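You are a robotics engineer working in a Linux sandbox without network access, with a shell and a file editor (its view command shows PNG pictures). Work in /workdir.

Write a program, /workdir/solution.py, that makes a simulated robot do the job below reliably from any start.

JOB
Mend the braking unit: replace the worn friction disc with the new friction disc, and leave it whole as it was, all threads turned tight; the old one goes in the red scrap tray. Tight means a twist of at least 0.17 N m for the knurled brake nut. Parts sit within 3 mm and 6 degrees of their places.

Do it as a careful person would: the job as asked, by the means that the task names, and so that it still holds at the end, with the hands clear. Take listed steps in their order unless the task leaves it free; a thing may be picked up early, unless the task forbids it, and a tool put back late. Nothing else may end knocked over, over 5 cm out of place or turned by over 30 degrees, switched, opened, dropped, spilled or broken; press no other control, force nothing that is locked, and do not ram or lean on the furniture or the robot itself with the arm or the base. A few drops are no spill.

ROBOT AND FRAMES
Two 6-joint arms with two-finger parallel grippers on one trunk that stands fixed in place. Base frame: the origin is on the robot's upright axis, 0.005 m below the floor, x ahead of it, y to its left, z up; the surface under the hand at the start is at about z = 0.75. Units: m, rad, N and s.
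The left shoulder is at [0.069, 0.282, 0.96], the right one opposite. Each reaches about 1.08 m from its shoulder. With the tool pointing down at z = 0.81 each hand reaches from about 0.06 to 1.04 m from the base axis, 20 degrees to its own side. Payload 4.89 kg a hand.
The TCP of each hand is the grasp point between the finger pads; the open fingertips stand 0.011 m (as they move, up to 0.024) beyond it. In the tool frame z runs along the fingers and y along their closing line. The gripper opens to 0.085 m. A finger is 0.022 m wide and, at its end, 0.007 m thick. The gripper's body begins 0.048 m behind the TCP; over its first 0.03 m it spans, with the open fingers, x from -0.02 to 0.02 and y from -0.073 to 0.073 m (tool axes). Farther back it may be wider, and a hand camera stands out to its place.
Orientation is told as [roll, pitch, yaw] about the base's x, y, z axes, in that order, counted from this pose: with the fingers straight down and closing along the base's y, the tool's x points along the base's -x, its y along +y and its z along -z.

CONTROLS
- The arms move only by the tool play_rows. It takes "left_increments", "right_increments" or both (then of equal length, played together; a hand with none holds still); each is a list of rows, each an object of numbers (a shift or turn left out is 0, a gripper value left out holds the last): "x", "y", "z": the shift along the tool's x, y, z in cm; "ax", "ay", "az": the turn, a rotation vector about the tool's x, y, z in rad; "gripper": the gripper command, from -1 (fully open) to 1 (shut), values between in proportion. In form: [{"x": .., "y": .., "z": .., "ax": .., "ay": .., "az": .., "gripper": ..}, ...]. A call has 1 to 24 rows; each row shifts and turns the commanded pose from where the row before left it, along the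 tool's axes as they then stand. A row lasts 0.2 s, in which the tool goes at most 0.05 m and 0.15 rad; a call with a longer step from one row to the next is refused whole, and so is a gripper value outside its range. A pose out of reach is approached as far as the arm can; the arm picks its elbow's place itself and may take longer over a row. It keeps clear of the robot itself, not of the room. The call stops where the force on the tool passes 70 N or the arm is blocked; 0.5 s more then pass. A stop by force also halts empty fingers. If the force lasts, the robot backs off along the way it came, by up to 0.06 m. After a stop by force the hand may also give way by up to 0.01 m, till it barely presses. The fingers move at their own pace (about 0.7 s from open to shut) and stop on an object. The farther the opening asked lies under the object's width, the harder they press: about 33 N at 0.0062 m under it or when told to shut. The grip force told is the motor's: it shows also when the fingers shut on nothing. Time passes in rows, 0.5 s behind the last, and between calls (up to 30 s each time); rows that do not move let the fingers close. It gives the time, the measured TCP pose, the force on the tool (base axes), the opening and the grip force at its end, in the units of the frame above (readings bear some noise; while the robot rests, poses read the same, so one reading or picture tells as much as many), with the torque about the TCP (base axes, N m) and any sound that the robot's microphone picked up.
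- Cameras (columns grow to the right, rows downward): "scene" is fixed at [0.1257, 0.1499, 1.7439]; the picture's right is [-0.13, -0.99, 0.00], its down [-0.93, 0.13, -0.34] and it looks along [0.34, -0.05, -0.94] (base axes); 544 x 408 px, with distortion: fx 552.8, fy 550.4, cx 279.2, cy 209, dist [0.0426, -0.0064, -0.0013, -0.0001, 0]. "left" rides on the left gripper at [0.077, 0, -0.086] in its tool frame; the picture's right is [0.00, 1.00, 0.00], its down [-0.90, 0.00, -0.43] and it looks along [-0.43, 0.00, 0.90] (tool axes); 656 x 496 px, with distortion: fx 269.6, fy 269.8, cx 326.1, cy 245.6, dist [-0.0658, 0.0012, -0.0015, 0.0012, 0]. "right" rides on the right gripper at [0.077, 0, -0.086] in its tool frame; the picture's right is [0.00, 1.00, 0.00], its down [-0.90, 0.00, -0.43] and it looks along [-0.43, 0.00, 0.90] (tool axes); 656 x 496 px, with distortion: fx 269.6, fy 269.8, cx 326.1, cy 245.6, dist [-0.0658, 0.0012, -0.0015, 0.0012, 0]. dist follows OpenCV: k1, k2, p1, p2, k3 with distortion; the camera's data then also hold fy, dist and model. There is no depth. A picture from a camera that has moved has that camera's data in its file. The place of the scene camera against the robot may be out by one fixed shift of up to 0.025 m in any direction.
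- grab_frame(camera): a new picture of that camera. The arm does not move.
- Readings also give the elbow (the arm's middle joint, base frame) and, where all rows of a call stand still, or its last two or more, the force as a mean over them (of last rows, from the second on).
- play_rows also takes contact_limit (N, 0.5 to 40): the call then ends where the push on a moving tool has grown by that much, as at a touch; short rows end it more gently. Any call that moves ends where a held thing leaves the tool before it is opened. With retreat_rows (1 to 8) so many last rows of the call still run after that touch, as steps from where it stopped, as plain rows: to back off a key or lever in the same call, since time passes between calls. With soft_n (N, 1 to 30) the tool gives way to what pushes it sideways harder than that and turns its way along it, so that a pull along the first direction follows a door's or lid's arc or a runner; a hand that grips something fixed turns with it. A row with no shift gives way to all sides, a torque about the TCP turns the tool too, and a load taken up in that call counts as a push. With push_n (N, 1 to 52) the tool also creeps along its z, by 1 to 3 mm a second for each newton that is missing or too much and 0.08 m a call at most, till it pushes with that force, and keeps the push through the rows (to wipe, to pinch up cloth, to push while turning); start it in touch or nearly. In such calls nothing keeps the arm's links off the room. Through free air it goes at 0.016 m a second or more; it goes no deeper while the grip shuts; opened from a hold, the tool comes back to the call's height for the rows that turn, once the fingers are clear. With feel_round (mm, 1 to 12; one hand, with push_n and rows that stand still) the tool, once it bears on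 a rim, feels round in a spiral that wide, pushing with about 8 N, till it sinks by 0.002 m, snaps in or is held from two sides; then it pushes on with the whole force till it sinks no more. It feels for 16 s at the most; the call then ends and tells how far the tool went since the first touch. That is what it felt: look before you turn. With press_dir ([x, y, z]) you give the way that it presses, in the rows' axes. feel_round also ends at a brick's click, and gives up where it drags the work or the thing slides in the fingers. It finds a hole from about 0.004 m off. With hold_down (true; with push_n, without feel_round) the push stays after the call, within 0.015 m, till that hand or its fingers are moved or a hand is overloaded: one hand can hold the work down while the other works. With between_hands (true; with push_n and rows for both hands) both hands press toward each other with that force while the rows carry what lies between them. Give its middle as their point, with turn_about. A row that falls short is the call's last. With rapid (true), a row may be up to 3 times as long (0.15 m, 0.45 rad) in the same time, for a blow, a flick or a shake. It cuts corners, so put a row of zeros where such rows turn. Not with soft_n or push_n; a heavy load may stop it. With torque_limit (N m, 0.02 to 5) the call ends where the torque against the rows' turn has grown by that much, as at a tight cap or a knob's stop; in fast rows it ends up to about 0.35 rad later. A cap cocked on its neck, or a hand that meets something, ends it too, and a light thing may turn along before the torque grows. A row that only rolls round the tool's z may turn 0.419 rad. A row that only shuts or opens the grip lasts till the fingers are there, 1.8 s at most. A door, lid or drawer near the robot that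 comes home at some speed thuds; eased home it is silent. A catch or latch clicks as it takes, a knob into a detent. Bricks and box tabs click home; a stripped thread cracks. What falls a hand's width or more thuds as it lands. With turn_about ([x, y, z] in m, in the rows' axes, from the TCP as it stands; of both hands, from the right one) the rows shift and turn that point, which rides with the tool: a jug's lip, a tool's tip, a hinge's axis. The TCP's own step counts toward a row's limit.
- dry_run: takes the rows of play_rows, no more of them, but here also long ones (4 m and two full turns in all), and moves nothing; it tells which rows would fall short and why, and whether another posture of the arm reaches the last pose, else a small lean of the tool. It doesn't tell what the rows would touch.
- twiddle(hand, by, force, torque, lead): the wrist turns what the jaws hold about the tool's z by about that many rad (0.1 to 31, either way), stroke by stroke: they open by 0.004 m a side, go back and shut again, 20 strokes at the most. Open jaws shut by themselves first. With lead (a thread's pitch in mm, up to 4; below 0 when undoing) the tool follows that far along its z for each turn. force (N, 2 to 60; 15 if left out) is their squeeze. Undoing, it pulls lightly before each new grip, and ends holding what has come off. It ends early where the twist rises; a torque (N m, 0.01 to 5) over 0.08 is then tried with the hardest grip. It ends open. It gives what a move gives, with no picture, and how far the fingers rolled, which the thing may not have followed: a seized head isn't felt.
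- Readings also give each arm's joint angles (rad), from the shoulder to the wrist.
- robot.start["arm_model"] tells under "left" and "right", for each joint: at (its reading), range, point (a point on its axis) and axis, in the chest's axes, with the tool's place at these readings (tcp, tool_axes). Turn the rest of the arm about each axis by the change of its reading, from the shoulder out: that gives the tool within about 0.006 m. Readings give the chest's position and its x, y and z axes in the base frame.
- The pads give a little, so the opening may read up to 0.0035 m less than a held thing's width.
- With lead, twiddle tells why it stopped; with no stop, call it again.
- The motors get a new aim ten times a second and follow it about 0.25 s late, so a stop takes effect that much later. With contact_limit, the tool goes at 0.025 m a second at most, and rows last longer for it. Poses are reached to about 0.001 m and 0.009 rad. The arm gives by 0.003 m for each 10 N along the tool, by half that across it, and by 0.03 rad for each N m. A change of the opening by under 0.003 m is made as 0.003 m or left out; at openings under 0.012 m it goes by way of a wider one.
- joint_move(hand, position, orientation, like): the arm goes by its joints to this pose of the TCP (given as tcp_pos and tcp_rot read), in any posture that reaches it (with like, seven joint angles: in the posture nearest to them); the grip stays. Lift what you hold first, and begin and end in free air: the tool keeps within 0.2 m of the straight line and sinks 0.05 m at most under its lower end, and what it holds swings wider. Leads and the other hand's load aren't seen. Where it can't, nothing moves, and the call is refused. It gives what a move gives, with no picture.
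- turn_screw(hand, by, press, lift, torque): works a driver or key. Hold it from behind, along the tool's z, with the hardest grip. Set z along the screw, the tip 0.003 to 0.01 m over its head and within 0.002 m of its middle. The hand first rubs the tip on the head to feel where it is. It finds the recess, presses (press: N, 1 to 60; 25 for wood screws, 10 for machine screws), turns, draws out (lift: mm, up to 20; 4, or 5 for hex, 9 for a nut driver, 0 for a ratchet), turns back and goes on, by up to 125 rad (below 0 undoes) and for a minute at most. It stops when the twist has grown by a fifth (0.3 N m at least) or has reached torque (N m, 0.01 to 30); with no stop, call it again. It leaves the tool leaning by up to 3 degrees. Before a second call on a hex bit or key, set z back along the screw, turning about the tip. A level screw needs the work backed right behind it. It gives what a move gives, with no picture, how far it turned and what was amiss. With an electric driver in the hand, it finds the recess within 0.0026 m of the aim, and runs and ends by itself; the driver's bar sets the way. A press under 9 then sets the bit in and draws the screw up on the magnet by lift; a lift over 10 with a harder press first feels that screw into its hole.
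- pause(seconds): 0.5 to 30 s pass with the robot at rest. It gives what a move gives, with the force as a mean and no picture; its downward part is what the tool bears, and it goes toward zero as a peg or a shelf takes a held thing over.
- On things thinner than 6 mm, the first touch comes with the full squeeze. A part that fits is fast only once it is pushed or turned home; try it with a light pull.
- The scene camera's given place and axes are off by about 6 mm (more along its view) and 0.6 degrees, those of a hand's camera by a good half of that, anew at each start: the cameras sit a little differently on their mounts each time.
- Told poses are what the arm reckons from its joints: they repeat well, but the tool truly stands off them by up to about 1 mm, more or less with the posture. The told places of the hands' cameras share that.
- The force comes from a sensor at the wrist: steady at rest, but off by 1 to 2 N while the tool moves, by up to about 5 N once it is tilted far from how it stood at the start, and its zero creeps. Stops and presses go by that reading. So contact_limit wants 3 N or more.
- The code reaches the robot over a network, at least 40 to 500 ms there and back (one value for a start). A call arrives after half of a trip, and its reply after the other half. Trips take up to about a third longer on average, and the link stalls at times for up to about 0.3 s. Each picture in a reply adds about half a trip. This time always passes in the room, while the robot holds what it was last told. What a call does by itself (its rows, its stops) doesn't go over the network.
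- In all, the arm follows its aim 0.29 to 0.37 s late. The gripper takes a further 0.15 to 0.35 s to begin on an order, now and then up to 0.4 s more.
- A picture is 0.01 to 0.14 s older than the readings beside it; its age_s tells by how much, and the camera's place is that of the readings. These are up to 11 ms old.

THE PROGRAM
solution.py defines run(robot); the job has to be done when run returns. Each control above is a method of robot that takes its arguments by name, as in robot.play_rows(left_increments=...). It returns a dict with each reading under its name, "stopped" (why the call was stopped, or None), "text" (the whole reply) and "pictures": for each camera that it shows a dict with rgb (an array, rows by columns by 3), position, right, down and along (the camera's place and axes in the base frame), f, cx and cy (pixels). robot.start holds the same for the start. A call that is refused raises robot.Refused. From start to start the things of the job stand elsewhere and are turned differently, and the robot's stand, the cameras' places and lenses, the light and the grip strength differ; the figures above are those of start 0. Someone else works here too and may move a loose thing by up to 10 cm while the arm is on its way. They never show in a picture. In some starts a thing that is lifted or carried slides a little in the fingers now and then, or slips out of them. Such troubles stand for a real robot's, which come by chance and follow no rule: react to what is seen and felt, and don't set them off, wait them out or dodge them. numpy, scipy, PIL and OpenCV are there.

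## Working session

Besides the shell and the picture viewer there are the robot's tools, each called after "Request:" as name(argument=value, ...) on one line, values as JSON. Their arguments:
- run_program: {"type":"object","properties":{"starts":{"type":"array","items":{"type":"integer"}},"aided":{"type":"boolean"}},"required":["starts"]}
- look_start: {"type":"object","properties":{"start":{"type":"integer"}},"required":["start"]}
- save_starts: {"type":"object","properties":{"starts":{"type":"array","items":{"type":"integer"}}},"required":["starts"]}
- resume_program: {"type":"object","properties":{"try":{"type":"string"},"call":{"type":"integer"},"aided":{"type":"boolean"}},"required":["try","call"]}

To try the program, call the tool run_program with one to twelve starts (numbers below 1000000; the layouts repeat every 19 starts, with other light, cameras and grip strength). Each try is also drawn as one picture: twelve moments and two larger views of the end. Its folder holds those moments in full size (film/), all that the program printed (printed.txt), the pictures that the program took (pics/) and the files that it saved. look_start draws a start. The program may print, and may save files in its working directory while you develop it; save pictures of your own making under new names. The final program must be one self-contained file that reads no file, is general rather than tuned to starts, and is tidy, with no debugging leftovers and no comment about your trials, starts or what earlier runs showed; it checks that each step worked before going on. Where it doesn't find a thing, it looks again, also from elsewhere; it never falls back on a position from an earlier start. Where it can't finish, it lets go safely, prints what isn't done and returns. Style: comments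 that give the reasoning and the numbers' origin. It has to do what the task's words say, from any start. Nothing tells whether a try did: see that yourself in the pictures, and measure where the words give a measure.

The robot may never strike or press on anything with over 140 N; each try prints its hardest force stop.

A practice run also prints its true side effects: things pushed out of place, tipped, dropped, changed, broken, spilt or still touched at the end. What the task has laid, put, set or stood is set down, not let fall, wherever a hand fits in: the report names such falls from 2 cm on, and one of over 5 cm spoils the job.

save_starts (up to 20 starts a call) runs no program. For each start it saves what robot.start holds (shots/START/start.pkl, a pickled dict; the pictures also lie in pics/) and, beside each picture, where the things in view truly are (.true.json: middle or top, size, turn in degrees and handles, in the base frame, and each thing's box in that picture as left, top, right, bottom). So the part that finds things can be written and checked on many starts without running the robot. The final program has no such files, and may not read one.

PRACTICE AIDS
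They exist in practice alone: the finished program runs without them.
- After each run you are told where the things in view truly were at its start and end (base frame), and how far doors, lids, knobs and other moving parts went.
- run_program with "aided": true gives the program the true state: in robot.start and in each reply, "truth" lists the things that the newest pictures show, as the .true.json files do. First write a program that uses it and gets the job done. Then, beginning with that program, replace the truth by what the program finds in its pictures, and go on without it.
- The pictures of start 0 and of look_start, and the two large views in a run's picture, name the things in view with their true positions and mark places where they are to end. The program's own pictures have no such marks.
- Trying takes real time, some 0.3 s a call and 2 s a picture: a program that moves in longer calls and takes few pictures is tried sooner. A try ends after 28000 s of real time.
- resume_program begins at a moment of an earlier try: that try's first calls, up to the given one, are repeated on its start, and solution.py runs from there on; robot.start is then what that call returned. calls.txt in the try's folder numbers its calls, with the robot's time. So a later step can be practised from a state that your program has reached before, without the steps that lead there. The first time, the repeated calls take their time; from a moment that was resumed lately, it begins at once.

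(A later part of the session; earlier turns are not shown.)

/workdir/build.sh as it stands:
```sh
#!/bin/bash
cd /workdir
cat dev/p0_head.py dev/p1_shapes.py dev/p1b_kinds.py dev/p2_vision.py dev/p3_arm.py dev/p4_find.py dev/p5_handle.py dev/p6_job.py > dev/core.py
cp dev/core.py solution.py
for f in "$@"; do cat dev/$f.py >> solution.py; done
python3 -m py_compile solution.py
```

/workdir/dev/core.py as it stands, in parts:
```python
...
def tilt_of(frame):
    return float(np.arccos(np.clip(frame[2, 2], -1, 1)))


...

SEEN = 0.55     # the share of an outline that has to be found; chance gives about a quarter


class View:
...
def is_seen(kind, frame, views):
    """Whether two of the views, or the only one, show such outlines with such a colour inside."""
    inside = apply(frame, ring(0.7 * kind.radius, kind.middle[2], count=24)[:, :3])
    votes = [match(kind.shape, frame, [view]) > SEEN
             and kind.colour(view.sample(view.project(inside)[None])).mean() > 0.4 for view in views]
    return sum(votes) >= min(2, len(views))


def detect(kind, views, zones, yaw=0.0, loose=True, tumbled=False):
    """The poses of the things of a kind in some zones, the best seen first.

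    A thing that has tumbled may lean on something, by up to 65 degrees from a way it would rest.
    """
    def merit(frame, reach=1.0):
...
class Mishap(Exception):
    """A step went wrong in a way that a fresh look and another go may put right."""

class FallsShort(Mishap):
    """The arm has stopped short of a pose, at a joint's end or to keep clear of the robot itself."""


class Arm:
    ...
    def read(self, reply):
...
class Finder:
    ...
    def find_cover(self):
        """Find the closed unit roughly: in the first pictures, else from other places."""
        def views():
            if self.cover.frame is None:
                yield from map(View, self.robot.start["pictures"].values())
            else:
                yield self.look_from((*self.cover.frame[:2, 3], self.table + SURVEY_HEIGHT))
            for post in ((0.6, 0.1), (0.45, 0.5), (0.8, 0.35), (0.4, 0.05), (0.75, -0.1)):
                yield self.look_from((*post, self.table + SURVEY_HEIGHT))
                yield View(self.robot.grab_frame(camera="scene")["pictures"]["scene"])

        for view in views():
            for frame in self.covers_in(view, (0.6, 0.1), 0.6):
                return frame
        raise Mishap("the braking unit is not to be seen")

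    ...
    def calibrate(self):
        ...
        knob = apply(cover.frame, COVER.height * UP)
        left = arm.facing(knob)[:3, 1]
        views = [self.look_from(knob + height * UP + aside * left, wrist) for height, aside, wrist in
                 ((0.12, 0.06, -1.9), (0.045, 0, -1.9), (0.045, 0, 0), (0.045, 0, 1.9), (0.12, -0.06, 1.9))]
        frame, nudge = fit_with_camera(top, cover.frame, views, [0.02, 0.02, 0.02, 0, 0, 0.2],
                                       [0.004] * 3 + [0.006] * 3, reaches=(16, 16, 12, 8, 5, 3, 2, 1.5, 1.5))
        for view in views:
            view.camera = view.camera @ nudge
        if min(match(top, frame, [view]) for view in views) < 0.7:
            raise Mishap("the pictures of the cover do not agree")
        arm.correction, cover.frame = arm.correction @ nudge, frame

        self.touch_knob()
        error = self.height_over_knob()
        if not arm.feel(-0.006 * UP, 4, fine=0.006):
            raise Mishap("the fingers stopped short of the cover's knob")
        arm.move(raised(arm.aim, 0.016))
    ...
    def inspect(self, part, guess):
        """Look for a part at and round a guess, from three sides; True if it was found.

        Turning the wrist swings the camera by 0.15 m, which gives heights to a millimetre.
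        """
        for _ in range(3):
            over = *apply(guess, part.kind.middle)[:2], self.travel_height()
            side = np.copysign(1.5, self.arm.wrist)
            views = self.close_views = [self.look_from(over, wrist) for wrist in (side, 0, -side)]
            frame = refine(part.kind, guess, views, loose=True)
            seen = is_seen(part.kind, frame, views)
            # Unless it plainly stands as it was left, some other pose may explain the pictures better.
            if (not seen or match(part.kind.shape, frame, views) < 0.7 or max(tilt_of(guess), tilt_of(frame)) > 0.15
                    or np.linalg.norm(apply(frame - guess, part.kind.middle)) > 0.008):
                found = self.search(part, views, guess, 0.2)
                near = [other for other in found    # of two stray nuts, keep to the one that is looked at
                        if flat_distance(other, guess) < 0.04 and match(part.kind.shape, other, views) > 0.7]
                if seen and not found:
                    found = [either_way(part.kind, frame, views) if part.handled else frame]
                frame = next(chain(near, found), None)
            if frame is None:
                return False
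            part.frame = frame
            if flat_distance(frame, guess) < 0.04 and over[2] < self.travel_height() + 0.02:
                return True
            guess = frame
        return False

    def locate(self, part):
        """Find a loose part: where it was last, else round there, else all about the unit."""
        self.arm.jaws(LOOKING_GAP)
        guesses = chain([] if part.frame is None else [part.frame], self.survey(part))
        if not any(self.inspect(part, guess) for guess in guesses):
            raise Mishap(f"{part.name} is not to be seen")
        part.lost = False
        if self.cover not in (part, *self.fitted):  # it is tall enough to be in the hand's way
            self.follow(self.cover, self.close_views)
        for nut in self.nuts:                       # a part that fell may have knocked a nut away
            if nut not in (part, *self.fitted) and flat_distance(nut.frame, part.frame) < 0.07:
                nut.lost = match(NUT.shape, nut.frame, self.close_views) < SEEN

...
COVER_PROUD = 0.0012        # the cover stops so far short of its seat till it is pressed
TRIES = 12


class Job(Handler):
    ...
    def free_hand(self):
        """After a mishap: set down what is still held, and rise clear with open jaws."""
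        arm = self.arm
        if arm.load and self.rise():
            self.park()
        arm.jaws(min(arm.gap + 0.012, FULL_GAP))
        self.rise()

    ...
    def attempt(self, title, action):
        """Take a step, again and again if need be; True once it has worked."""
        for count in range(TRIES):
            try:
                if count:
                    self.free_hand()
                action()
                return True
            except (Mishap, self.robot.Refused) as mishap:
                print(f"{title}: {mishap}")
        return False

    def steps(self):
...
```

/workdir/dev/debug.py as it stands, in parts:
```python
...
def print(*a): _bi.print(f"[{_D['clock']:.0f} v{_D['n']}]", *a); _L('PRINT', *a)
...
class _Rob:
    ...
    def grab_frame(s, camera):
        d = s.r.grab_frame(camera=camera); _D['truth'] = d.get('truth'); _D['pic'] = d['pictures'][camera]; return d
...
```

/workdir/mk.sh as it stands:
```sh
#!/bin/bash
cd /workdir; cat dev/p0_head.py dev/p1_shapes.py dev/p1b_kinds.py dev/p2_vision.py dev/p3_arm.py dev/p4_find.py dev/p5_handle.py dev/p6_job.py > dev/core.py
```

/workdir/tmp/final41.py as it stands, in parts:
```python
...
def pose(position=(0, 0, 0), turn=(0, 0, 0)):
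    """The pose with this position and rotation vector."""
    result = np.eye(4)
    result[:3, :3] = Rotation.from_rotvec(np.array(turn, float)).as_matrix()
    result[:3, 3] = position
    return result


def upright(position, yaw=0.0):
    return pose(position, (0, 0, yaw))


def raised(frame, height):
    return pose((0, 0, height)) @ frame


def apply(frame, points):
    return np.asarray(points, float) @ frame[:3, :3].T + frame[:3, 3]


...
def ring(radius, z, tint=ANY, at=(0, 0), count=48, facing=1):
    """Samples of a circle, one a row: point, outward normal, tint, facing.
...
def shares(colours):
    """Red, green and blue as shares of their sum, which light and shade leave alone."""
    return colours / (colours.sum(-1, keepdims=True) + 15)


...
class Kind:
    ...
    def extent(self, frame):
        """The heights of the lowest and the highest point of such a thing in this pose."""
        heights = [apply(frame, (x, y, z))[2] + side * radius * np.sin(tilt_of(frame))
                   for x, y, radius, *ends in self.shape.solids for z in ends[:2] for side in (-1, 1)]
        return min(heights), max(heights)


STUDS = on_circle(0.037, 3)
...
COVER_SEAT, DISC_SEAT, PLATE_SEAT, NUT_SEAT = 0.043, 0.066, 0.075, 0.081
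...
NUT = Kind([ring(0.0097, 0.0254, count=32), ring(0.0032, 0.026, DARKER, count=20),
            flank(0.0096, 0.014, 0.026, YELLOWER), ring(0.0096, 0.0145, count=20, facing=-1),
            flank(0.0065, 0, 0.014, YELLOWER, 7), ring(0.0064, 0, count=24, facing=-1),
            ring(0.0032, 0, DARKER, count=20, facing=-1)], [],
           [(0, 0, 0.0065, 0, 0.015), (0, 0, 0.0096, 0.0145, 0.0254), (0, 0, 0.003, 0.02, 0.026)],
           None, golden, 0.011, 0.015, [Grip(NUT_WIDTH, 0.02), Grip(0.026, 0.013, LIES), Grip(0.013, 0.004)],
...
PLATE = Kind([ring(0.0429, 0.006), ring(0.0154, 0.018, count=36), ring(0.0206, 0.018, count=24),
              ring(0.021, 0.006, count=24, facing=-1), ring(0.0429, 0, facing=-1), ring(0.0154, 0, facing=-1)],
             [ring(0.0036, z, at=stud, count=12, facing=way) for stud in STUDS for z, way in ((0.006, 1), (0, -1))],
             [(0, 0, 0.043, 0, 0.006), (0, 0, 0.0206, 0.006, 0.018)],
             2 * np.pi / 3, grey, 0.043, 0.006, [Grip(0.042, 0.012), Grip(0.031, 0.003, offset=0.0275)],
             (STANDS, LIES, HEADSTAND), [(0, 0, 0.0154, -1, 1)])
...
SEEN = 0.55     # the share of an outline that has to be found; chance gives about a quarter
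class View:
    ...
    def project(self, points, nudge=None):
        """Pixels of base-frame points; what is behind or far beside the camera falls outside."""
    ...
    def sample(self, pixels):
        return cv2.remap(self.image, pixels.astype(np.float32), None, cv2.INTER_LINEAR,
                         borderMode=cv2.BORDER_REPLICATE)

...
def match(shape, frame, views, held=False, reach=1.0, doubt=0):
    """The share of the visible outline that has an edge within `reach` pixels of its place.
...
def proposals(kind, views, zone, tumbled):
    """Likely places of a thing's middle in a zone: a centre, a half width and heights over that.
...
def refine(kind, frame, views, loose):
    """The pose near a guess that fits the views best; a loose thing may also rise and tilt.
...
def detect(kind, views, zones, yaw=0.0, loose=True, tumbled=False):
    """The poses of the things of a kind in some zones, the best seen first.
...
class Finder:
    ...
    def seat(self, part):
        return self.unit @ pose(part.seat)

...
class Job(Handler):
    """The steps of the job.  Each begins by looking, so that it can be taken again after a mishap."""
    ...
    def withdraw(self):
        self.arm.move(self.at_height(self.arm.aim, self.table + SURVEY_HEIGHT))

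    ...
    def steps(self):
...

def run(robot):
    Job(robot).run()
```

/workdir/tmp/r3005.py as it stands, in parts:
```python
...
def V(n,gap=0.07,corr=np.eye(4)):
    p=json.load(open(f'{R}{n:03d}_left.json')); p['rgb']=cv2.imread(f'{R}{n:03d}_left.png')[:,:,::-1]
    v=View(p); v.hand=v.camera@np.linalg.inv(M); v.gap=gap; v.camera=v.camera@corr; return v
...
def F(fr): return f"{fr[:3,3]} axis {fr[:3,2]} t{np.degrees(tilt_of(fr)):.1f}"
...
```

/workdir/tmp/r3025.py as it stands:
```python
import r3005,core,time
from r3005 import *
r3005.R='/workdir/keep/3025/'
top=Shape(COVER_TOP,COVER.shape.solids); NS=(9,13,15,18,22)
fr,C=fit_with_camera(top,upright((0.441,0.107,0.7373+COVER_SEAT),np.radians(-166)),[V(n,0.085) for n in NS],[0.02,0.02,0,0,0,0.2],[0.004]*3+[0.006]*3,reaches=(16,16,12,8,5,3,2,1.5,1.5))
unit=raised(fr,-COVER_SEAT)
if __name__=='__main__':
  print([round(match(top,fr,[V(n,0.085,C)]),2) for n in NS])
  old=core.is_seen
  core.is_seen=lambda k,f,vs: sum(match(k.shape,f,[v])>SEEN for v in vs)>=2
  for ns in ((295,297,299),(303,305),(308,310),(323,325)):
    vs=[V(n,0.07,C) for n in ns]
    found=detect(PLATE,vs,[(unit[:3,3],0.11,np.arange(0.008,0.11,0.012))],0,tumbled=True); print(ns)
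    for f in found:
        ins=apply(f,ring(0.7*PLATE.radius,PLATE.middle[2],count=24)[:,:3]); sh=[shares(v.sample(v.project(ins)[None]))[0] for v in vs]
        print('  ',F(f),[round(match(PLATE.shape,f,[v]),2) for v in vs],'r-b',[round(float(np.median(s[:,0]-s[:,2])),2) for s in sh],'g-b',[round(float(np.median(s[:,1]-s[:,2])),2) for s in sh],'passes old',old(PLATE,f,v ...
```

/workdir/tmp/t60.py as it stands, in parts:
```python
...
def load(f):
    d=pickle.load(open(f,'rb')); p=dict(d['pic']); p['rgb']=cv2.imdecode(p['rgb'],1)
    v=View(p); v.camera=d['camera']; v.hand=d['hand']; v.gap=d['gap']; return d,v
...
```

View /workdir/tmp/v3025.png

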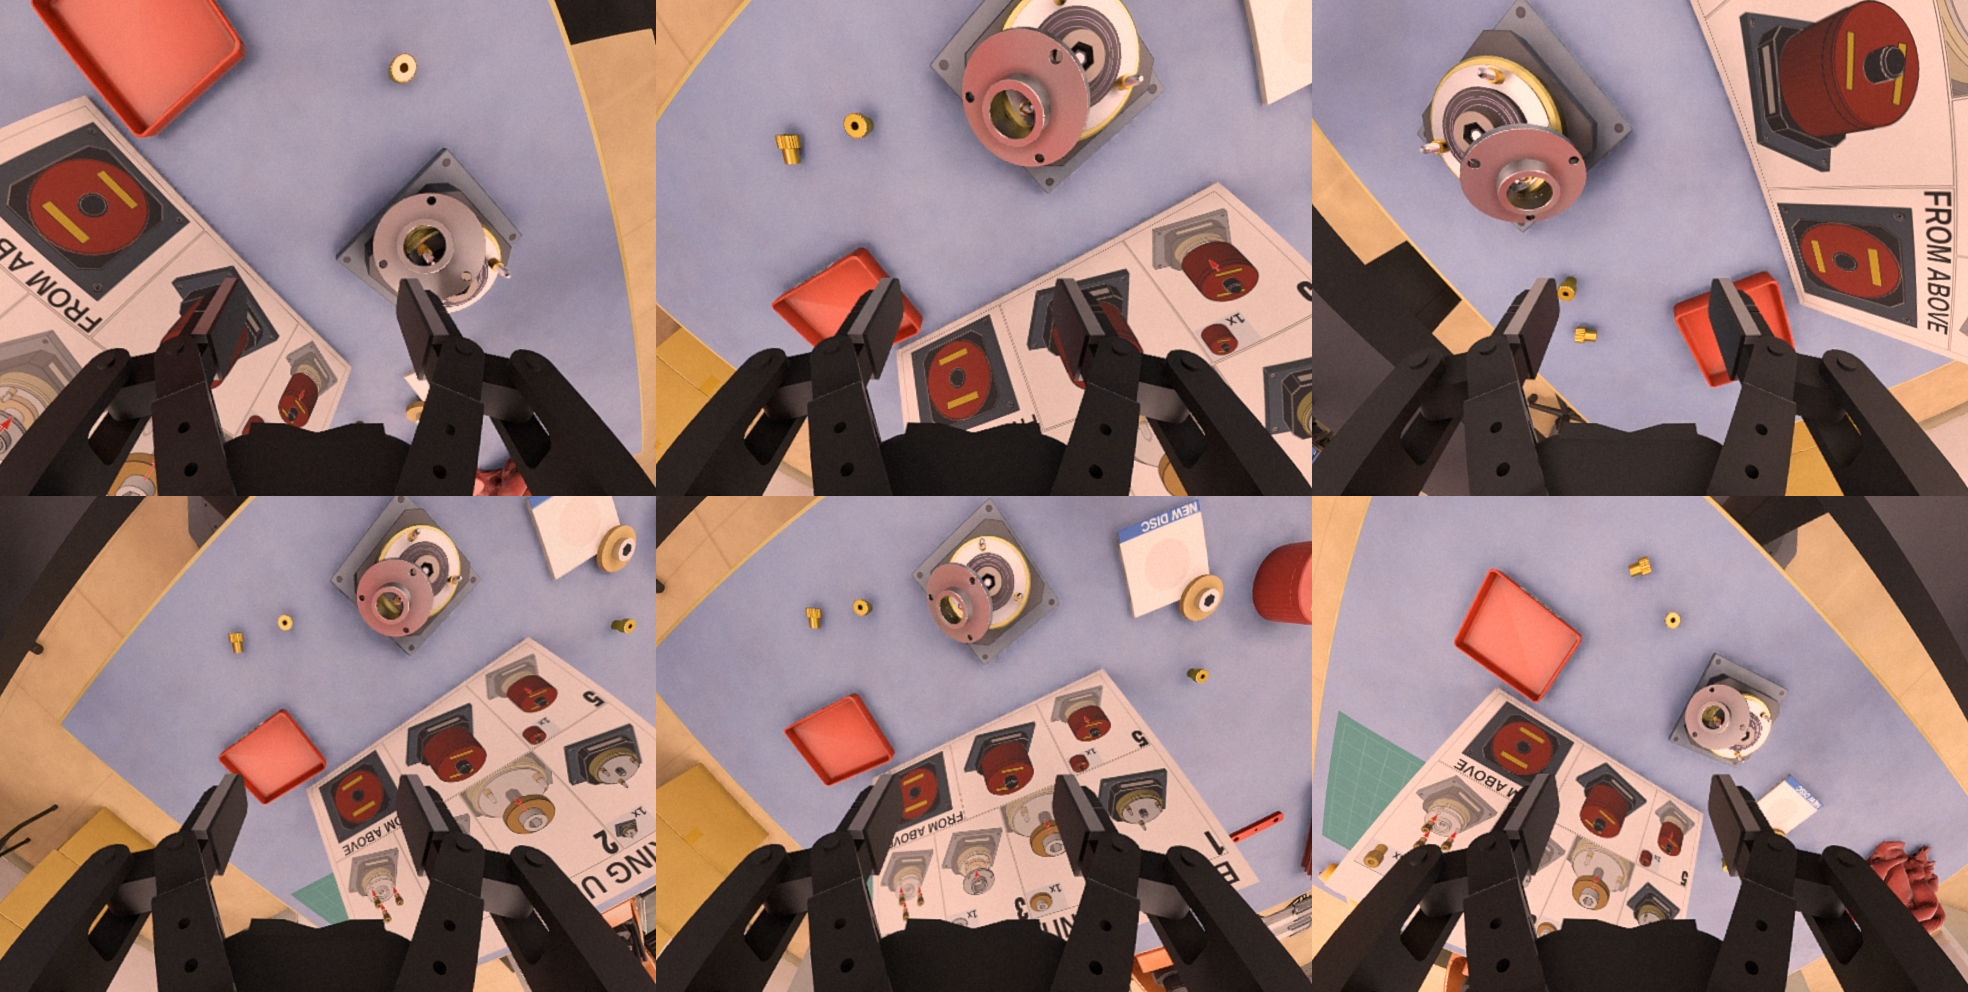

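```bash
cd /workdir/tmp && cat > r3025b.py <<'EOF'
from r3025 import *
import json,glob
old=core.is_seen
core.is_seen=lambda k,f,vs: sum(match(k.shape,f,[v])>SEEN for v in vs)>=2
zone=[(unit[:3,3],0.11,np.arange(0.008,0.11,0.012))]
vs=[V(n,0.07,C) for n in (303,305)]
f=detect(PLATE,vs,zone,0,tumbled=True)[0]; print(F(f),'middle over table',apply(f,PLATE.middle)-unit[:3,3])
pickle.dump(f,open('p3025.pkl','wb'))
ns=sorted(int(p.split('/')[-1].split('_')[0]) for p in glob.glob('/workdir/keep/3025/*_left.png'))
print([ (n,round(json.load(open(f'/workdir/keep/3025/{n:03d}_left.json'))['position'][2],2)) for n in ns if 225<n<345])
vs=[V(n,0.07,C) for n in (295,297,299)]
g=refine(PLATE,f,vs,True); print('refined',F(g),[round(match(PLATE.shape,g,[v]),2) for v in vs])
for p in proposals(PLATE,vs,zone[0],True): print('prop',p-apply(g,PLATE.middle))
EOF
time python3 r3025b.py
```

```text
[0.4482 0.0699 0.8031] axis [ 0.1029 -0.6058  0.7889] t37.9 middle over table [ 0.0077 -0.0404  0.0705]
[(227, 0.97), (254, 0.89), (261, 1.14), (263, 1.14), (266, 1.14), (270, 0.97), (283, 1.14), (285, 1.14), (288, 1.14), (293, 1.0), (295, 1.0), (297, 1.0), (299, 1.0), (303, 1.14), (305, 1.14), (308, 1.14), (310, 1.14), (312, 1.14), (315, 1.14), (317, 1.14), (319, 1.14), (323, 1.14), (325, 1.14), (328, 1.0), (331, 1.0), (333, 1.0), (336, 1.14), (338, 1.14), (342, 1.0), (344, 1.0)]
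refined [0.4477 0.07   0.8044] axis [ 0.0982 -0.609   0.787 ] t38.1 [0.86, 0.83, 0.8]
prop [-0.0121 -0.0036 -0.0578]
prop [-0.0031  0.0114  0.0142]
prop [ 0.0149 -0.0006 -0.0098]
prop [-0.0091 -0.0126  0.0022]
prop [ 0.0059  0.0174 -0.0458]
prop [-0.0061  0.0714 -0.0578]
prop [-0.0271  0.0684 -0.0338]
prop [ 0.0089  0.0594 -0.0218]
prop [-0.0241  0.0474 -0.0098]
prop [0.0119 0.0324 0.0142]
real	0m12.270s
user	0m12.268s
sys	0m0.092s
```

```bash
cd /workdir/tmp && cat > r3025c.py <<'EOF'
from r3025 import *
import json,glob,sys
core.is_seen=lambda k,f,vs: sum(match(k.shape,f,[v])>SEEN for v in vs)>=2
truth=pickle.load(open('p3025.pkl','rb'))
ns=sorted(int(p.split('/')[-1].split('_')[0]) for p in glob.glob('/workdir/keep/3025/*_left.png'))
pos={n:np.array(json.load(open(f'/workdir/keep/3025/{n:03d}_left.json'))['position']) for n in ns}
ns=[n for n in ns if 302<n<440]
pairs=[];i=0
while i<len(ns)-1:
    a,b=ns[i],ns[i+1]
    if pos[a][2]>1.1 and pos[b][2]>1.1 and np.linalg.norm(pos[a]-pos[b])<0.15: pairs.append((a,b)); i+=2
    else: i+=1
for a,b in pairs[int(sys.argv[1])::2]:
    vs=[V(n,0.07,C) for n in (a,b)]
    c=(*((vs[0].hand+vs[1].hand)/2)[:2,3],unit[2,3])
    zones=[(c,0.45,(0,)),(unit[:3,3],0.11,np.arange(0.008,0.11,0.012)),(c,0.45,(0.037,))]
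    for f in detect(PLATE,vs,zones,0,tumbled=True):
        if PLATE.extent(f)[0]<unit[2,3]-0.006: continue
        ins=apply(f,ring(0.7*PLATE.radius,PLATE.middle[2],count=24)[:,:3]); sh=[shares(v.sample(v.project(ins)[None]))[0] for v in vs]
        print((a,b),'TRUE ' if np.linalg.norm(apply(f-truth,PLATE.middle))<0.015 else 'false',F(f),[round(match(PLATE.shape,f,[v]),2) for v in vs],'r-b',[round(float(np.median(s[:,0]-s[:,2])),2) for s in sh],flush=True)
EOF
export OMP_NUM_THREADS=1; (timeout 550 python3 r3025c.py 0 > c0.txt &  timeout 550 python3 r3025c.py 1 > c1.txt; wait); cat c0.txt c1.txt; ls -d ../runs/*/v001.pkl | wc -l; ls -d ../runs/*/v001.pkl | tail -30
```

```text
(303, 305) TRUE  [0.4482 0.07   0.8031] axis [ 0.1027 -0.6059  0.7889] t37.9 [0.92, 0.87] r-b [0.18, 0.16]
(323, 325) TRUE  [0.4485 0.0695 0.8036] axis [ 0.0949 -0.6063  0.7896] t37.9 [0.92, 0.93] r-b [0.1, 0.11]
(349, 352) false [0.4339 0.1099 0.7876] axis [-0.4085  0.1393 -0.902 ] t154.4 [0.62, 0.62] r-b [0.11, 0.08]
(308, 310) TRUE  [0.4477 0.0709 0.8036] axis [ 0.1029 -0.5968  0.7958] t37.3 [0.91, 0.86] r-b [0.11, 0.17]
(336, 338) TRUE  [0.4478 0.0688 0.8066] axis [ 0.0877 -0.6132  0.785 ] t38.3 [0.86, 0.81] r-b [0.09, 0.09]
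(370, 372) TRUE  [0.4484 0.07   0.8019] axis [ 0.0927 -0.6127  0.7849] t38.3 [0.78, 0.7] r-b [0.13, 0.11]
(379, 381) false [0.592  0.6813 0.7935] axis [-0.8807  0.4736  0.    ] t90.0 [0.58, 0.61] r-b [0.37, 0.36]
(397, 399) TRUE  [0.448  0.0704 0.8045] axis [ 0.1154 -0.5901  0.7991] t37.0 [0.83, 0.9] r-b [0.08, 0.09]
(414, 416) TRUE  [0.4482 0.0693 0.8061] axis [ 0.0995 -0.611   0.7854] t38.2 [0.89, 0.89] r-b [0.08, 0.09]
176
../runs/027_start149/v001.pkl
../runs/027_start151/v001.pkl
../runs/027_start152/v001.pkl
../runs/027_start154/v001.pkl
../runs/027_start156/v001.pkl
../runs/027_start160/v001.pkl
../runs/027_start161/v001.pkl
../runs/027_start164/v001.pkl
../runs/033_start169/v001.pkl
../runs/034_start4997/v001.pkl
../runs/034_start4998/v001.pkl
../runs/034_start5001/v001.pkl
../runs/034_start5002/v001.pkl
../runs/034_start5004/v001.pkl
../runs/034_start5005/v001.pkl
../runs/034_start5006/v001.pkl
../runs/034_start5007/v001.pkl
../runs/034_start5014/v001.pkl
../runs/034_start5015/v001.pkl
../runs/034_start5033/v001.pkl
../runs/034_start5052/v001.pkl
../runs/037_start3005/v001.pkl
../runs/038_start3005/v001.pkl
../runs/039_start3002/v001.pkl
../runs/039_start3003/v001.pkl
../runs/039_start3004/v001.pkl
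../runs/039_start3005/v001.pkl
../runs/039_start3016/v001.pkl
../runs/039_start3018/v001.pkl
../runs/040_start3005/v001.pkl
```

```bash
cd /workdir && python3 - <<'EOF'
def sub(path, old, new, count=1):
    s=open(path).read(); assert s.count(old)==count,(path,old,s.count(old)); open(path,'w').write(s.replace(old,new))
sub('dev/p2_vision.py','''SEEN = 0.55     # the share of an outline that has to be found; chance gives about a quarter
''','''SEEN = 0.55     # the share of an outline that has to be found; chance gives about a quarter
PLAIN = 0.7     # and a share that the edges of other round things do not reach
''')
sub('dev/p2_vision.py','''    """Whether two of the views, or the only one, show such outlines with such a colour inside."""
    inside = apply(frame, ring(0.7 * kind.radius, kind.middle[2], count=24)[:, :3])
    votes = [match(kind.shape, frame, [view]) > SEEN
             and kind.colour(view.sample(view.project(inside)[None])).mean() > 0.4 for view in views]
    return sum(votes) >= min(2, len(views))
''','''    """Whether two of the views, or the only one, show such outlines with such a colour inside.

    The polished plate takes the colour of whatever it mirrors, so a plain outline will do for it.
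    """
    def shown_by(view):
        share = match(kind.shape, frame, [view])
        coloured = kind.colour(view.sample(view.project(inside)[None])).mean() > 0.4
        return (coloured and share > SEEN) or (kind is PLATE and share > PLAIN)

    inside = apply(frame, ring(0.7 * kind.radius, kind.middle[2], count=24)[:, :3])
    return sum(map(shown_by, views)) >= min(2, len(views))
''')
sub('dev/p4_find.py','for view in views) < 0.7:','for view in views) < PLAIN:')
sub('dev/p4_find.py','''            if (not seen or match(part.kind.shape, frame, views) < 0.7 or max(tilt_of(guess), tilt_of(frame)) > 0.15
''','''            if (not seen or match(part.kind.shape, frame, views) < PLAIN or max(tilt_of(guess), tilt_of(frame)) > 0.15
''')
sub('dev/p4_find.py','match(part.kind.shape, other, views) > 0.7]','match(part.kind.shape, other, views) > PLAIN]')
sub('dev/p3_arm.py','''class FallsShort(Mishap):''','''class NotFound(Mishap):
    """A search of the whole table has come to nothing."""


class FallsShort(Mishap):''')
sub('dev/p4_find.py','raise Mishap(f"{part.name} is not to be seen")','raise NotFound(f"{part.name} is not to be seen")')
sub('dev/p4_find.py','raise Mishap("the braking unit is not to be seen")','raise NotFound("the braking unit is not to be seen")')
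sub('dev/p6_job.py','''TRIES = 12
''','''TRIES, SEARCHES = 12, 4     # for one step; a search is long, and sees much the same each time
''')
sub('dev/p6_job.py','''        for count in range(TRIES):
            try:
                if count:
                    self.free_hand()
                action()
                return True
            except (Mishap, self.robot.Refused) as mishap:
                print(f"{title}: {mishap}")
        return False
''','''        mishaps = []
        while len(mishaps) < TRIES and mishaps.count(NotFound) < SEARCHES:
            try:
                if mishaps:
                    self.free_hand()
                action()
                return True
            except (Mishap, self.robot.Refused) as mishap:
                print(f"{title}: {mishap}")
                mishaps.append(type(mishap))
        return False
''')
EOF
./mk.sh; awk 'length>120' dev/core.py; grep -n "play_rows\|grab" runs/041_start3025/calls.txt | sed -n 215,262p; python3 - <<'EOF'
import json,glob
for n in (227,254,261,263,266,270,283,285,288,293,295):
    d=json.load(open(f'/workdir/keep/3025/{n:03d}_left.json')); print(n,{k:v for k,v in d.items() if k not in ('right','down','along','dist','f','fy','cx','cy','model')})
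ns=sorted(int(p.split('/')[-1].split('_')[0]) for p in glob.glob('/workdir/keep/3025/*_left.png'))[1:]
g=[l.split() for l in open('/workdir/runs/041_start3025/calls.txt') if 'grab_frame' in l]
print(len(ns),len(g)); print([(n,c[0],c[1]) for n,c in zip(ns,g) if 220<n<310])
EOF
head -5 runs/041_start3025/calls.txt; cat tmp/chk2.py
```

```text
215:215 560.0 s play_rows
216:216 562.5 s play_rows
217:217 562.6 s grab_frame
218:218 566.4 s play_rows
219:219 566.5 s grab_frame
220:220 572.2 s play_rows
221:221 573.3 s play_rows
222:222 573.4 s grab_frame
223:223 575.2 s play_rows
224:224 578.4 s play_rows
225:225 580.8 s play_rows
226:226 580.9 s grab_frame
227:227 583.1 s play_rows
228:228 584.9 s play_rows
229:229 586.9 s play_rows
230:230 589.3 s play_rows
231:231 591.3 s play_rows
232:232 593.2 s play_rows
233:233 595.0 s play_rows
234:234 596.4 s play_rows
235:235 598.5 s play_rows
236:236 600.3 s play_rows
237:237 602.6 s play_rows
238:238 602.7 s grab_frame
239:239 606.4 s play_rows
240:240 606.5 s grab_frame
241:241 612.3 s play_rows
242:242 613.3 s play_rows
243:243 613.4 s grab_frame
244:244 615.6 s play_rows
245:245 618.9 s play_rows
246:246 621.1 s play_rows
247:247 621.2 s grab_frame
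248:248 625.1 s play_rows
249:249 625.2 s grab_frame
250:250 629.2 s play_rows
251:251 629.4 s grab_frame
252:252 633.4 s play_rows
253:253 633.5 s grab_frame
254:254 665.4 s play_rows
255:255 669.2 s play_rows
256:256 669.3 s grab_frame
257:257 671.4 s play_rows
258:258 671.5 s grab_frame
259:259 705.0 s play_rows
260:260 705.1 s grab_frame
261:261 707.1 s play_rows
262:262 707.2 s grab_frame
227 {'position': [0.5025, 0.1505, 0.9684], 'age_s': 0.029}
254 {'position': [0.3345, 0.0002, 0.8867], 'age_s': 0.037}
261 {'position': [0.3173, 0.1615, 1.1439], 'age_s': 0.054}
263 {'position': [0.2965, -0.0184, 1.1434], 'age_s': 0.042}
266 {'position': [0.435, 0.2971, 1.1439], 'age_s': 0.043}
270 {'position': [0.3731, 0.1382, 0.9698], 'age_s': 0.042}
283 {'position': [0.3174, 0.1626, 1.1435], 'age_s': 0.026}
285 {'position': [0.2961, -0.0181, 1.1432], 'age_s': 0.027}
288 {'position': [0.4343, 0.2982, 1.1432], 'age_s': 0.051}
293 {'position': [0.3717, 0.1376, 1.0018], 'age_s': 0.04}
295 {'position': [0.46, -0.0577, 1.0015], 'age_s': 0.048}
674 674
[(222, '182', '464.2'), (227, '186', '473.2'), (254, '211', '550.7'), (261, '217', '562.6'), (263, '219', '566.5'), (266, '222', '573.4'), (270, '226', '580.9'), (283, '238', '602.7'), (285, '240', '606.5'), (288, '243', '613.4'), (293, '247', '621.2'), (295, '249', '625.2'), (297, '251', '629.4'), (299, '253', '633.5'), (303, '256', '669.3'), (305, '258', '671.5'), (308, '260', '705.1')]
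1 3.0 s play_rows
2 5.1 s play_rows
3 7.3 s play_rows
4 7.4 s grab_frame
5 12.6 s play_rows
import sys,glob,json,cv2,numpy as np
B=sys.argv[1]; tiles=[]
for r in sorted(glob.glob(f'/workdir/runs/{B}_start*')):
    fs=sorted(glob.glob(r+'/film/*.png')); ims=[cv2.imread(f) for f in (fs[0],fs[-1])]
    ps=sorted(glob.glob(r+'/pics/*_left.png')); ns=[int(p.split('/')[-1].split('_')[0]) for p in ps]
    k=[i for i in range(1,len(ns)) if ns[i]-ns[i-1]>22]
    ims.append(cv2.imread(ps[k[-1]])[110:350,168:488])
    t=np.hstack([cv2.resize(i,(272,204),interpolation=cv2.INTER_AREA) for i in ims]); cv2.putText(t,r.split('start')[-1],(2,16),0,0.6,(0,255,255),2); tiles.append(t)
cv2.imwrite('/workdir/tmp/m.png',np.vstack([np.hstack(tiles[i:i+2]) for i in range(0,len(tiles),2)]))
```

```bash
cd /workdir/tmp && cat > mkres3025.py <<'EOF'
from r3025 import *
# which way round does the unit stand?  (studs)
v=V(227,0.07,C)
for t in (0,np.pi):
    u=unit@upright((0,0,0),t); print(t,[round(match(NUT.shape,u@pose((*s,NUT_SEAT)),[v],reach=2.0),2) for s in STUDS], match(PLATE.shape,raised(u,PLATE_SEAT),[V(270,0.07,C)]))
u=max([unit@upright((0,0,0),t) for t in (0,np.pi)],key=lambda u:match(PLATE.shape,raised(u,PLATE_SEAT),[V(270,0.07,C)]))
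open('/workdir/dev/res3025.py','w').write(f'''

def run(robot):
    for c in ('left','right'): robot.start['pictures'][c]=robot.grab_frame(camera=c)['pictures'][c]
    truth=robot.grab_frame(camera='scene')['truth']
    j=_D['job']=Job(_Rob(robot))
    j.unit=np.array({u.tolist()}); j.table=j.unit[2,3]; j.arm.correction=np.array({C.tolist()})
    j.fitted={{j.worn}}; j.worn.frame=j.seat(j.worn)
    j.plate.frame=raised(j.seat(j.plate),0.03); j.plate.handled=j.plate.lost=True
    j.withdraw()
    truth=truth+robot.grab_frame(camera='left')['truth']
    def where(name):
        out=[]
        for t in truth:
            if t['name']==name and 'centre' in t and all(np.linalg.norm(np.subtract(t['centre'],o['centre']))>0.005 for o in out): out.append(t)
        return out
    for ps,name in (([j.cover],'red brake cover'),(j.nuts,'knurled brake nut'),([j.new],'new friction disc'),([j.tray],'red scrap tray')):
        print(name,[(t['centre'],t['yaw'],t['tilt']) for t in where(name)])
        for p,t in zip(ps,where(name)):
            p.frame=upright((*t['centre'][:2],j.table+0.007*(p is j.new)),np.radians(t['yaw'])); p.handled=p not in (j.new,j.tray)
    st=j.steps(); st=[st[2]]+st[10:]; j.steps=lambda: st
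    j.run()
''')
EOF
python3 mkres3025.py && cd .. && ./build.sh debug res3025
```

```text
0 [0.04, 0.29, 0.89] 0.7251461988304093
3.141592653589793 [0.13, 0.01, 0.26] 0.6023391812865497
```

Request:
resume_program(try="041_start3025", call=246, aided=true)

```text
start 3025: the program ran to its end; ended at 1510 s after 379 calls; force stops 0; side effects: none; picture: runs/042_start3025/film.png
truly, at the start (base frame, m): braking unit middle [0.441, 0.107, 0.782], turned -166.0 degrees; new friction disc middle [0.568, 0.371, 0.754], turned 80.0 degrees; red brake cover middle [0.441, 0.107, 0.827], turned -166.0 degrees; red scrap tray top [0.541, -0.203, 0.741], turned -91.0 degrees; spares board middle [0.503, 0.336, 0.741], turned -91.0 degrees; red scrap tray middle [0.541, -0.203, 0.75], turned -91.0 degrees; brake leaflet middle [0.712, 0.014, 0.87], turned -88.0 degrees
truly, at the end (base frame, m): braking unit middle [0.441, 0.107, 0.782], turned -166.0 degrees; red brake cover middle [0.441, 0.107, 0.827], turned -166.0 degrees; worn friction disc middle [0.541, -0.202, 0.752], turned 167.0 degrees; red scrap tray top [0.541, -0.203, 0.741], turned -91.0 degrees; brake leaflet middle [0.712, 0.014, 0.87], turned -88.0 degrees; spares board middle [0.503, 0.336, 0.741], turned -91.0 degrees
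[623 v0] red brake cover [([0.596, 0.507, 0.783], -111.0, 0)]
[623 v0] knurled brake nut [([0.369, -0.124, 0.747], -123.0, 90), ([0.671, 0.349, 0.75], 142.0, 0), ([0.391, -0.051, 0.75], 103.0, 0)]
[623 v0] new friction disc [([0.568, 0.371, 0.754], 80.0, 13)]
[623 v0] red scrap tray [([0.541, -0.203, 0.75], -91.0, 0)]
[944 v41] fit and tighten nut 1: nut 1 has been moved
[1167 v57] nut 1 is down and holds 0.23 N m
[1299 v64] nut 2 is down and holds 0.23 N m
[1437 v71] nut 3 is down and holds 0.28 N m
[1508 v80] the cover is home, pressed with 19 N
[1510 v80] Done: the new disc is in, the nuts are tight, the cover is on, the worn disc is in the tray.
```

View /workdir/runs/042_start3025/film.png

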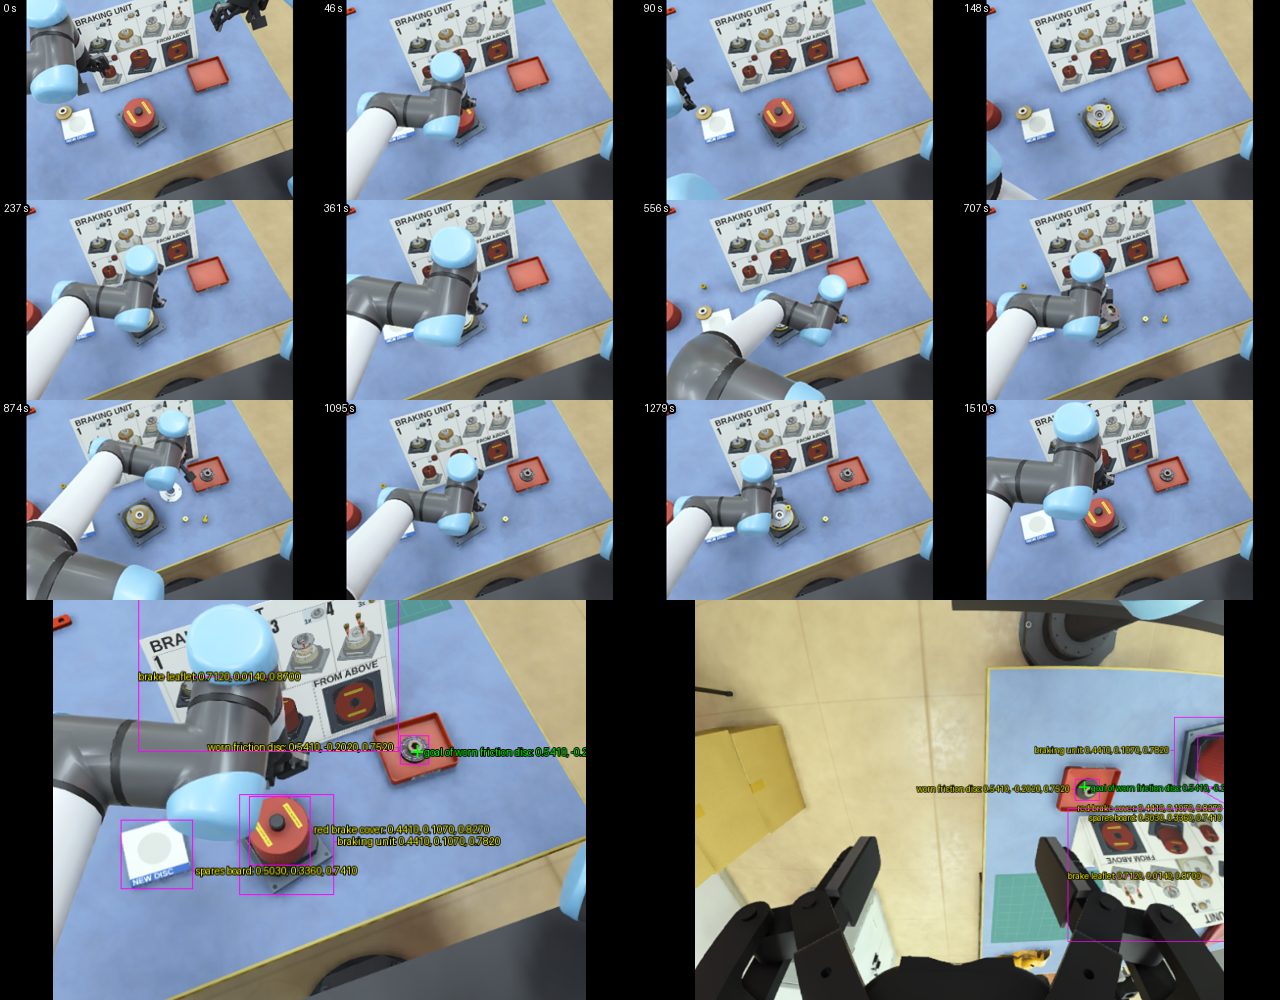

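```bash
cd /workdir && ./build.sh && md5sum solution.py && grep -v "^\[[0-9]*\]    \." runs/042_start3025/log.txt | cut -c1-260 | sed -n 1,125p
```

```text
631276401b34dc7859e42b515b27f387  solution.py
[623] PRINT red brake cover [([0.596, 0.507, 0.783], -111.0, 0)]
[623] PRINT knurled brake nut [([0.369, -0.124, 0.747], -123.0, 90), ([0.671, 0.349, 0.75], 142.0, 0), ([0.391, -0.051, 0.75], 103.0, 0)]
[623] PRINT new friction disc [([0.568, 0.371, 0.754], 80.0, 13)]
[623] PRINT red scrap tray [([0.541, -0.203, 0.75], -91.0, 0)]
[628]   view v001 ['attempt', 'find_leaflet']
[633]   view v002 ['attempt', 'find_leaflet']
[638]   view v003 ['attempt', 'find_leaflet']
[638] leaflet [0.6604 0.0348 0.8163] y-87.6 t56.1 [array([-0.001,  0.   ,  0.002])]
[638] === done find the leaflet real 555
[646]   view v004 ['remove', 'look_for_room']
[650]   view v005 ['remove', 'look_for_room']
[657]   view v006 ['remove', 'look_for_room']
[663]   view v007 ['take_off', 'locate_unit']
[663] unit True [0.4415 0.1071 0.7373] y-165.6 t0.0 q [0.71] ERR [0.5 0.1 0.3] yaw 0.4 truetilt 0
[663] seated the pressure plate False [0.47] ERR [-6.5 43.1  9.3] yaw 43.4 truetilt 38
[667]   view v008 ['locate', 'inspect']
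[671]   view v009 ['locate', 'inspect']
[676]   view v010 ['locate', 'inspect']
[676] search the pressure plate [('[0.447  0.0702 0.8047] y-96.2 t38.6', [0.89, 0.89, 0.76], 'ERR [-0.1  0.7 -0.2] yaw -7.2 truetilt 38')]
[676] inspect the pressure plate True [0.447  0.0702 0.8047] y-96.2 t38.6 [0.89, 0.89, 0.76] ERR [-0.1  0.7 -0.2] yaw -7.2 truetilt 38
[676] grasp the pressure plate [-0.0021 -0.0012  0.0302] y30.7 t7.5 0.042 hand [0.4492 0.0533 0.8298] y-66.2 t31.4 room 0.0137
[712]   view v011 ['take_off', 'pick']
[720] placing the pressure plate 100 hand [ 0.5174 -0.0375  0.7676] y-33.1 t7.5 part [ 0.5195 -0.0389  0.7373] y-63.8 t0.0
[727]   view v012 ['park', 'set_down']
[727] grip the pressure plate slid False [-0.0012 -0.     -0.0304] y-30.8 t7.5 q [0.8] ERR [ 0.6 -0.2 -0.8] yaw 0.2 truetilt 1
[734] === done take the pressure plate off real 665
[740]   view v013 ['locate', 'inspect']
[744]   view v014 ['locate', 'inspect']
[749]   view v015 ['locate', 'inspect']
[749] inspect the scrap tray True [ 0.5414 -0.2032  0.7362] y-91.1 t0.0 [0.91, 0.91, 0.91] ERR [ 0.4 -0.2 -1.3] yaw -0.1 truetilt 0
[754]   view v016 ['take_off', 'locate_unit']
[754] unit True [0.4412 0.1069 0.7373] y-165.7 t0.0 q [0.87] ERR [ 0.2 -0.1  0.3] yaw 0.3 truetilt 0
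[754] seated the worn disc True [0.94] ERR [ 0.2 -0.1 -0.7] yaw 0.3 truetilt 0
[754] grasp the worn disc [0.     0.     0.0344] y150.0 t0.0 0.028 hand [0.4412 0.1069 0.8377] y-15.7 t0.0 room 0.004
[765] placing the worn disc 1 hand [ 0.5415 -0.2033  0.7749] y-42.5 t0.0 part [ 0.5414 -0.2032  0.7408] y167.5 t0.0
[770]   view v017 ['attempt', 'scrap_worn_disc']
[770] placing the worn disc 1 hand [ 0.5415 -0.2033  0.7749] y-42.5 t0.0 part [ 0.5414 -0.2032  0.7408] y167.5 t0.0
[773]   view v018 ['scrap_worn_disc', 'set_down']
[773] grip the worn disc slid False [-0.0008  0.0001 -0.0341] y-150.3 t0.0 q [0.88] ERR [-0.2  0.1 -0.6] yaw 0.1 truetilt 1
[786]   view v019 ['locate', 'inspect']
[790]   view v020 ['locate', 'inspect']
[795]   view v021 ['locate', 'inspect']
[795] inspect the worn disc True [ 0.5414 -0.2019  0.7419] y167.2 t0.0 [0.94, 0.88, 0.91] ERR [ 0.4  0.1 -0.1] yaw 0.2 truetilt 0
[795] === done put the worn disc in the scrap tray real 711
[800]   view v022 ['install', 'locate_unit']
[800] unit True [0.4413 0.1068 0.7373] y-165.7 t0.0 q [0.86] ERR [ 0.3 -0.2  0.3] yaw 0.3 truetilt 0
[803]   view v023 ['locate', 'inspect']
[807]   view v024 ['locate', 'inspect']
[811]   view v025 ['locate', 'inspect']
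[811] search the new disc [('[0.5659 0.3716 0.7435] y80.8 t12.9', [0.87, 0.87, 0.9], 'ERR [ 0.1  0.6 -0.8] yaw 0.8 truetilt 13')]
[811] inspect the new disc True [0.5659 0.3716 0.7435] y80.8 t12.9 [0.87, 0.87, 0.9] ERR [ 0.1  0.6 -0.8] yaw 0.8 truetilt 13
[811] grasp the new disc [0.     0.     0.0344] y-67.2 t0.0 0.028 hand [0.5736 0.3715 0.777 ] y13.5 t12.9 room 0.0144
[822]   view v026 ['fetch', 'pick']
[834]   view v027 ['install', 'lower_on']
[834] grip the new disc slid False [-0.001   0.0001 -0.0338] y67.2 t0.0 q [0.83] ERR [ 0.7  0.5 -0.3] yaw 1.2 truetilt 0
[834] unit True [0.4413 0.1067 0.7373] y-165.7 t0.0 q [0.91] ERR [ 0.3 -0.3  0.3] yaw 0.3 truetilt 0
[851]   view v028 ['attempt', 'install']
[851] seated the new disc True [0.92] ERR [ 0.3 -0.3 -0.7] yaw 1.3 truetilt 0
[851] === done fit the new disc real 756
[853]   view v029 ['install', 'locate_unit']
[853] unit True [0.4413 0.1067 0.7373] y-165.7 t0.0 q [0.88] ERR [ 0.3 -0.3  0.3] yaw 0.3 truetilt 0
[857]   view v030 ['locate', 'inspect']
[861]   view v031 ['locate', 'inspect']
[865]   view v032 ['locate', 'inspect']
[865] inspect the pressure plate True [ 0.5201 -0.0392  0.7374] y-63.9 t0.0 [0.93, 0.85, 0.91] ERR [ 0.1 -0.2  0.4] yaw 0.1 truetilt 0
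[865] grasp the pressure plate [-0.      0.007   0.0309] y90.0 t0.0 0.042 hand [ 0.5264 -0.0362  0.7682] y26.1 t0.0 room 0.0115
[876]   view v033 ['fetch', 'pick']
[888]   view v034 ['install', 'lower_on']
[888] grip the pressure plate slid False [-0.0074  0.0002 -0.0306] y-90.0 t0.0 q [0.84] ERR [ 0.5 -0.3 -0.4] yaw -0.4 truetilt 0
[888] unit True [0.4416 0.1067 0.7373] y-165.6 t0.0 q [0.87] ERR [ 0.6 -0.3  0.3] yaw 0.4 truetilt 0
[904]   view v035 ['attempt', 'install']
[904] seated the pressure plate True [0.81] ERR [-0.4 -0.3 -0.7] yaw 0.4 truetilt 0
[904] === done fit the pressure plate real 800
[907]   view v036 ['install_nut', 'locate_unit']
[907] unit True [0.4416 0.1069 0.7373] y-165.6 t0.0 q [0.81] ERR [ 0.6 -0.1  0.3] yaw 0.4 truetilt 0
[907] rise nut 1 None [0.01]
[911]   view v037 ['locate', 'inspect']
[915]   view v038 ['locate', 'inspect']
[919]   view v039 ['locate', 'inspect']
[919] search nut 1 [('[ 0.3801 -0.1311  0.7477] y-104.2 t88.9', [0.89, 0.89, 0.71], 'ERR [0.3 0.1 1. ] yaw 0.0 truetilt 90')]
[919] inspect nut 1 True [ 0.3801 -0.1311  0.7477] y-104.2 t88.9 [0.89, 0.89, 0.71] ERR [0.3 0.1 1. ] yaw 0.0 truetilt 90
[935]   view v040 ['fetch', 'look_for_room']
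[935] grasp nut 1 [0.0067 0.0191 0.0285] y70.6 t48.7 0.02 hand [ 0.3567 -0.1156  0.7685] y-33.5 t40.2 room 0.0019
[944]   view v041 ['fetch', 'pick']
[944] PRINT fit and tighten nut 1: nut 1 has been moved
[955]   view v042 ['install_nut', 'locate_unit']
[955] unit True [0.4416 0.1068 0.7373] y-165.7 t0.0 q [0.78] ERR [ 0.6 -0.2  0.3] yaw 0.3 truetilt 0
[955] rise nut 1 None [0.01]
[958]   view v043 ['locate', 'inspect']
[962]   view v044 ['locate', 'inspect']
[966]   view v045 ['locate', 'inspect']
[966] search nut 1 [('[ 0.3299 -0.0796  0.7473] y-104.9 t90.0', [0.7, 0.8, 0.92], 'ERR [0.6 0.2 0.3] yaw -0.0 truetilt 90')]
[979]   view v046 ['locate', 'inspect']
[983]   view v047 ['locate', 'inspect']
[987]   view v048 ['locate', 'inspect']
[987] search nut 1 [('[ 0.3297 -0.0795  0.7476] y-108.6 t90.0', [0.71, 0.94, 0.9], 'ERR [0.4 0.3 0.6] yaw 0.0 truetilt 90')]
[987] inspect nut 1 True [ 0.3297 -0.0795  0.7476] y-108.6 t90.0 [0.71, 0.94, 0.9] ERR [0.4 0.3 0.6] yaw 0.0 truetilt 90
[1004]   view v049 ['fetch', 'look_for_room']
[1004] grasp nut 1 [0.0218 0.0053 0.0265] y13.7 t52.5 0.02 hand [ 0.3193 -0.0544  0.7693] y-85.0 t40.0 room 0.0019
[1013]   view v050 ['fetch', 'pick']
[1019] placing nut 1 161 hand [ 0.3779 -0.1468  0.7637] y115.6 t52.5 part [ 0.3876 -0.1672  0.7373] y101.9 t0.0
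[1031]   view v051 ['park', 'set_down']
[1031] grip nut 1 slid False [ 0.0071  0.0002 -0.034 ] y-13.7 t52.5 q [0.66] ERR [-0.5  0.1  0.6] yaw -0.0 truetilt 1
[1046]   view v052 ['locate', 'inspect']
[1050]   view v053 ['locate', 'inspect']
[1054]   view v054 ['locate', 'inspect']
[1054] inspect nut 1 True [ 0.3884 -0.1668  0.7373] y107.5 t0.0 [0.96, 0.94, 0.94] ERR [0.4 0.2 0.3] yaw -0.0 truetilt 0
[1054] grasp nut 1 [0.     0.     0.0338] y-150.0 t0.0 0.02 hand [ 0.3884 -0.1668  0.7711] y-42.5 t0.0 room 0.011
[1063]   view v055 ['fetch', 'pick']
[1077]   view v056 ['start_thread', 'lower_on']
[1077] grip nut 1 slid False [-0.     -0.0001 -0.0342] y150.0 t0.0 q [0.72] ERR [ 0.   0.4 -0.3] yaw 0.0 truetilt 0
[1077] unit True [0.4414 0.1064 0.7373] y-165.7 t0.0 q [0.81] ERR [ 0.4 -0.6  0.3] yaw 0.3 truetilt 0
[1167]   view v057 ['install_nut', 'locate_unit']
[1167] unit True [0.4416 0.1069 0.7373] y-165.6 t0.0 q [0.82] ERR [ 0.6 -0.1  0.3] yaw 0.4 truetilt 0
[1167] rise nut 1 -0.24 [0.94]
[1167] PRINT nut 1 is down and holds 0.23 N m
[1167] === done fit and tighten nut 1 real 1061
[1172]   view v058 ['install_nut', 'locate_unit']
[1172] unit True [0.4411 0.1066 0.7373] y-165.8 t0.0 q [0.84] ERR [ 0.1 -0.4  0.3] yaw 0.2 truetilt 0
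[1172] rise nut 2 None [0.08]
[1176]   view v059 ['locate', 'inspect']
[1180]   view v060 ['locate', 'inspect']
[1184]   view v061 ['locate', 'inspect']
[1184] inspect nut 2 True [0.6715 0.3494 0.7369] y156.4 t0.0 [0.93, 0.93, 0.9] ERR [ 0.5  0.4 -0.1] yaw -0.0 truetilt 0
[1184] grasp nut 2 [0.     0.     0.0338] y-150.0 t0.0 0.02 hand [0.6715 0.3494 0.7707] y6.4 t0.0 room 0.0106
```

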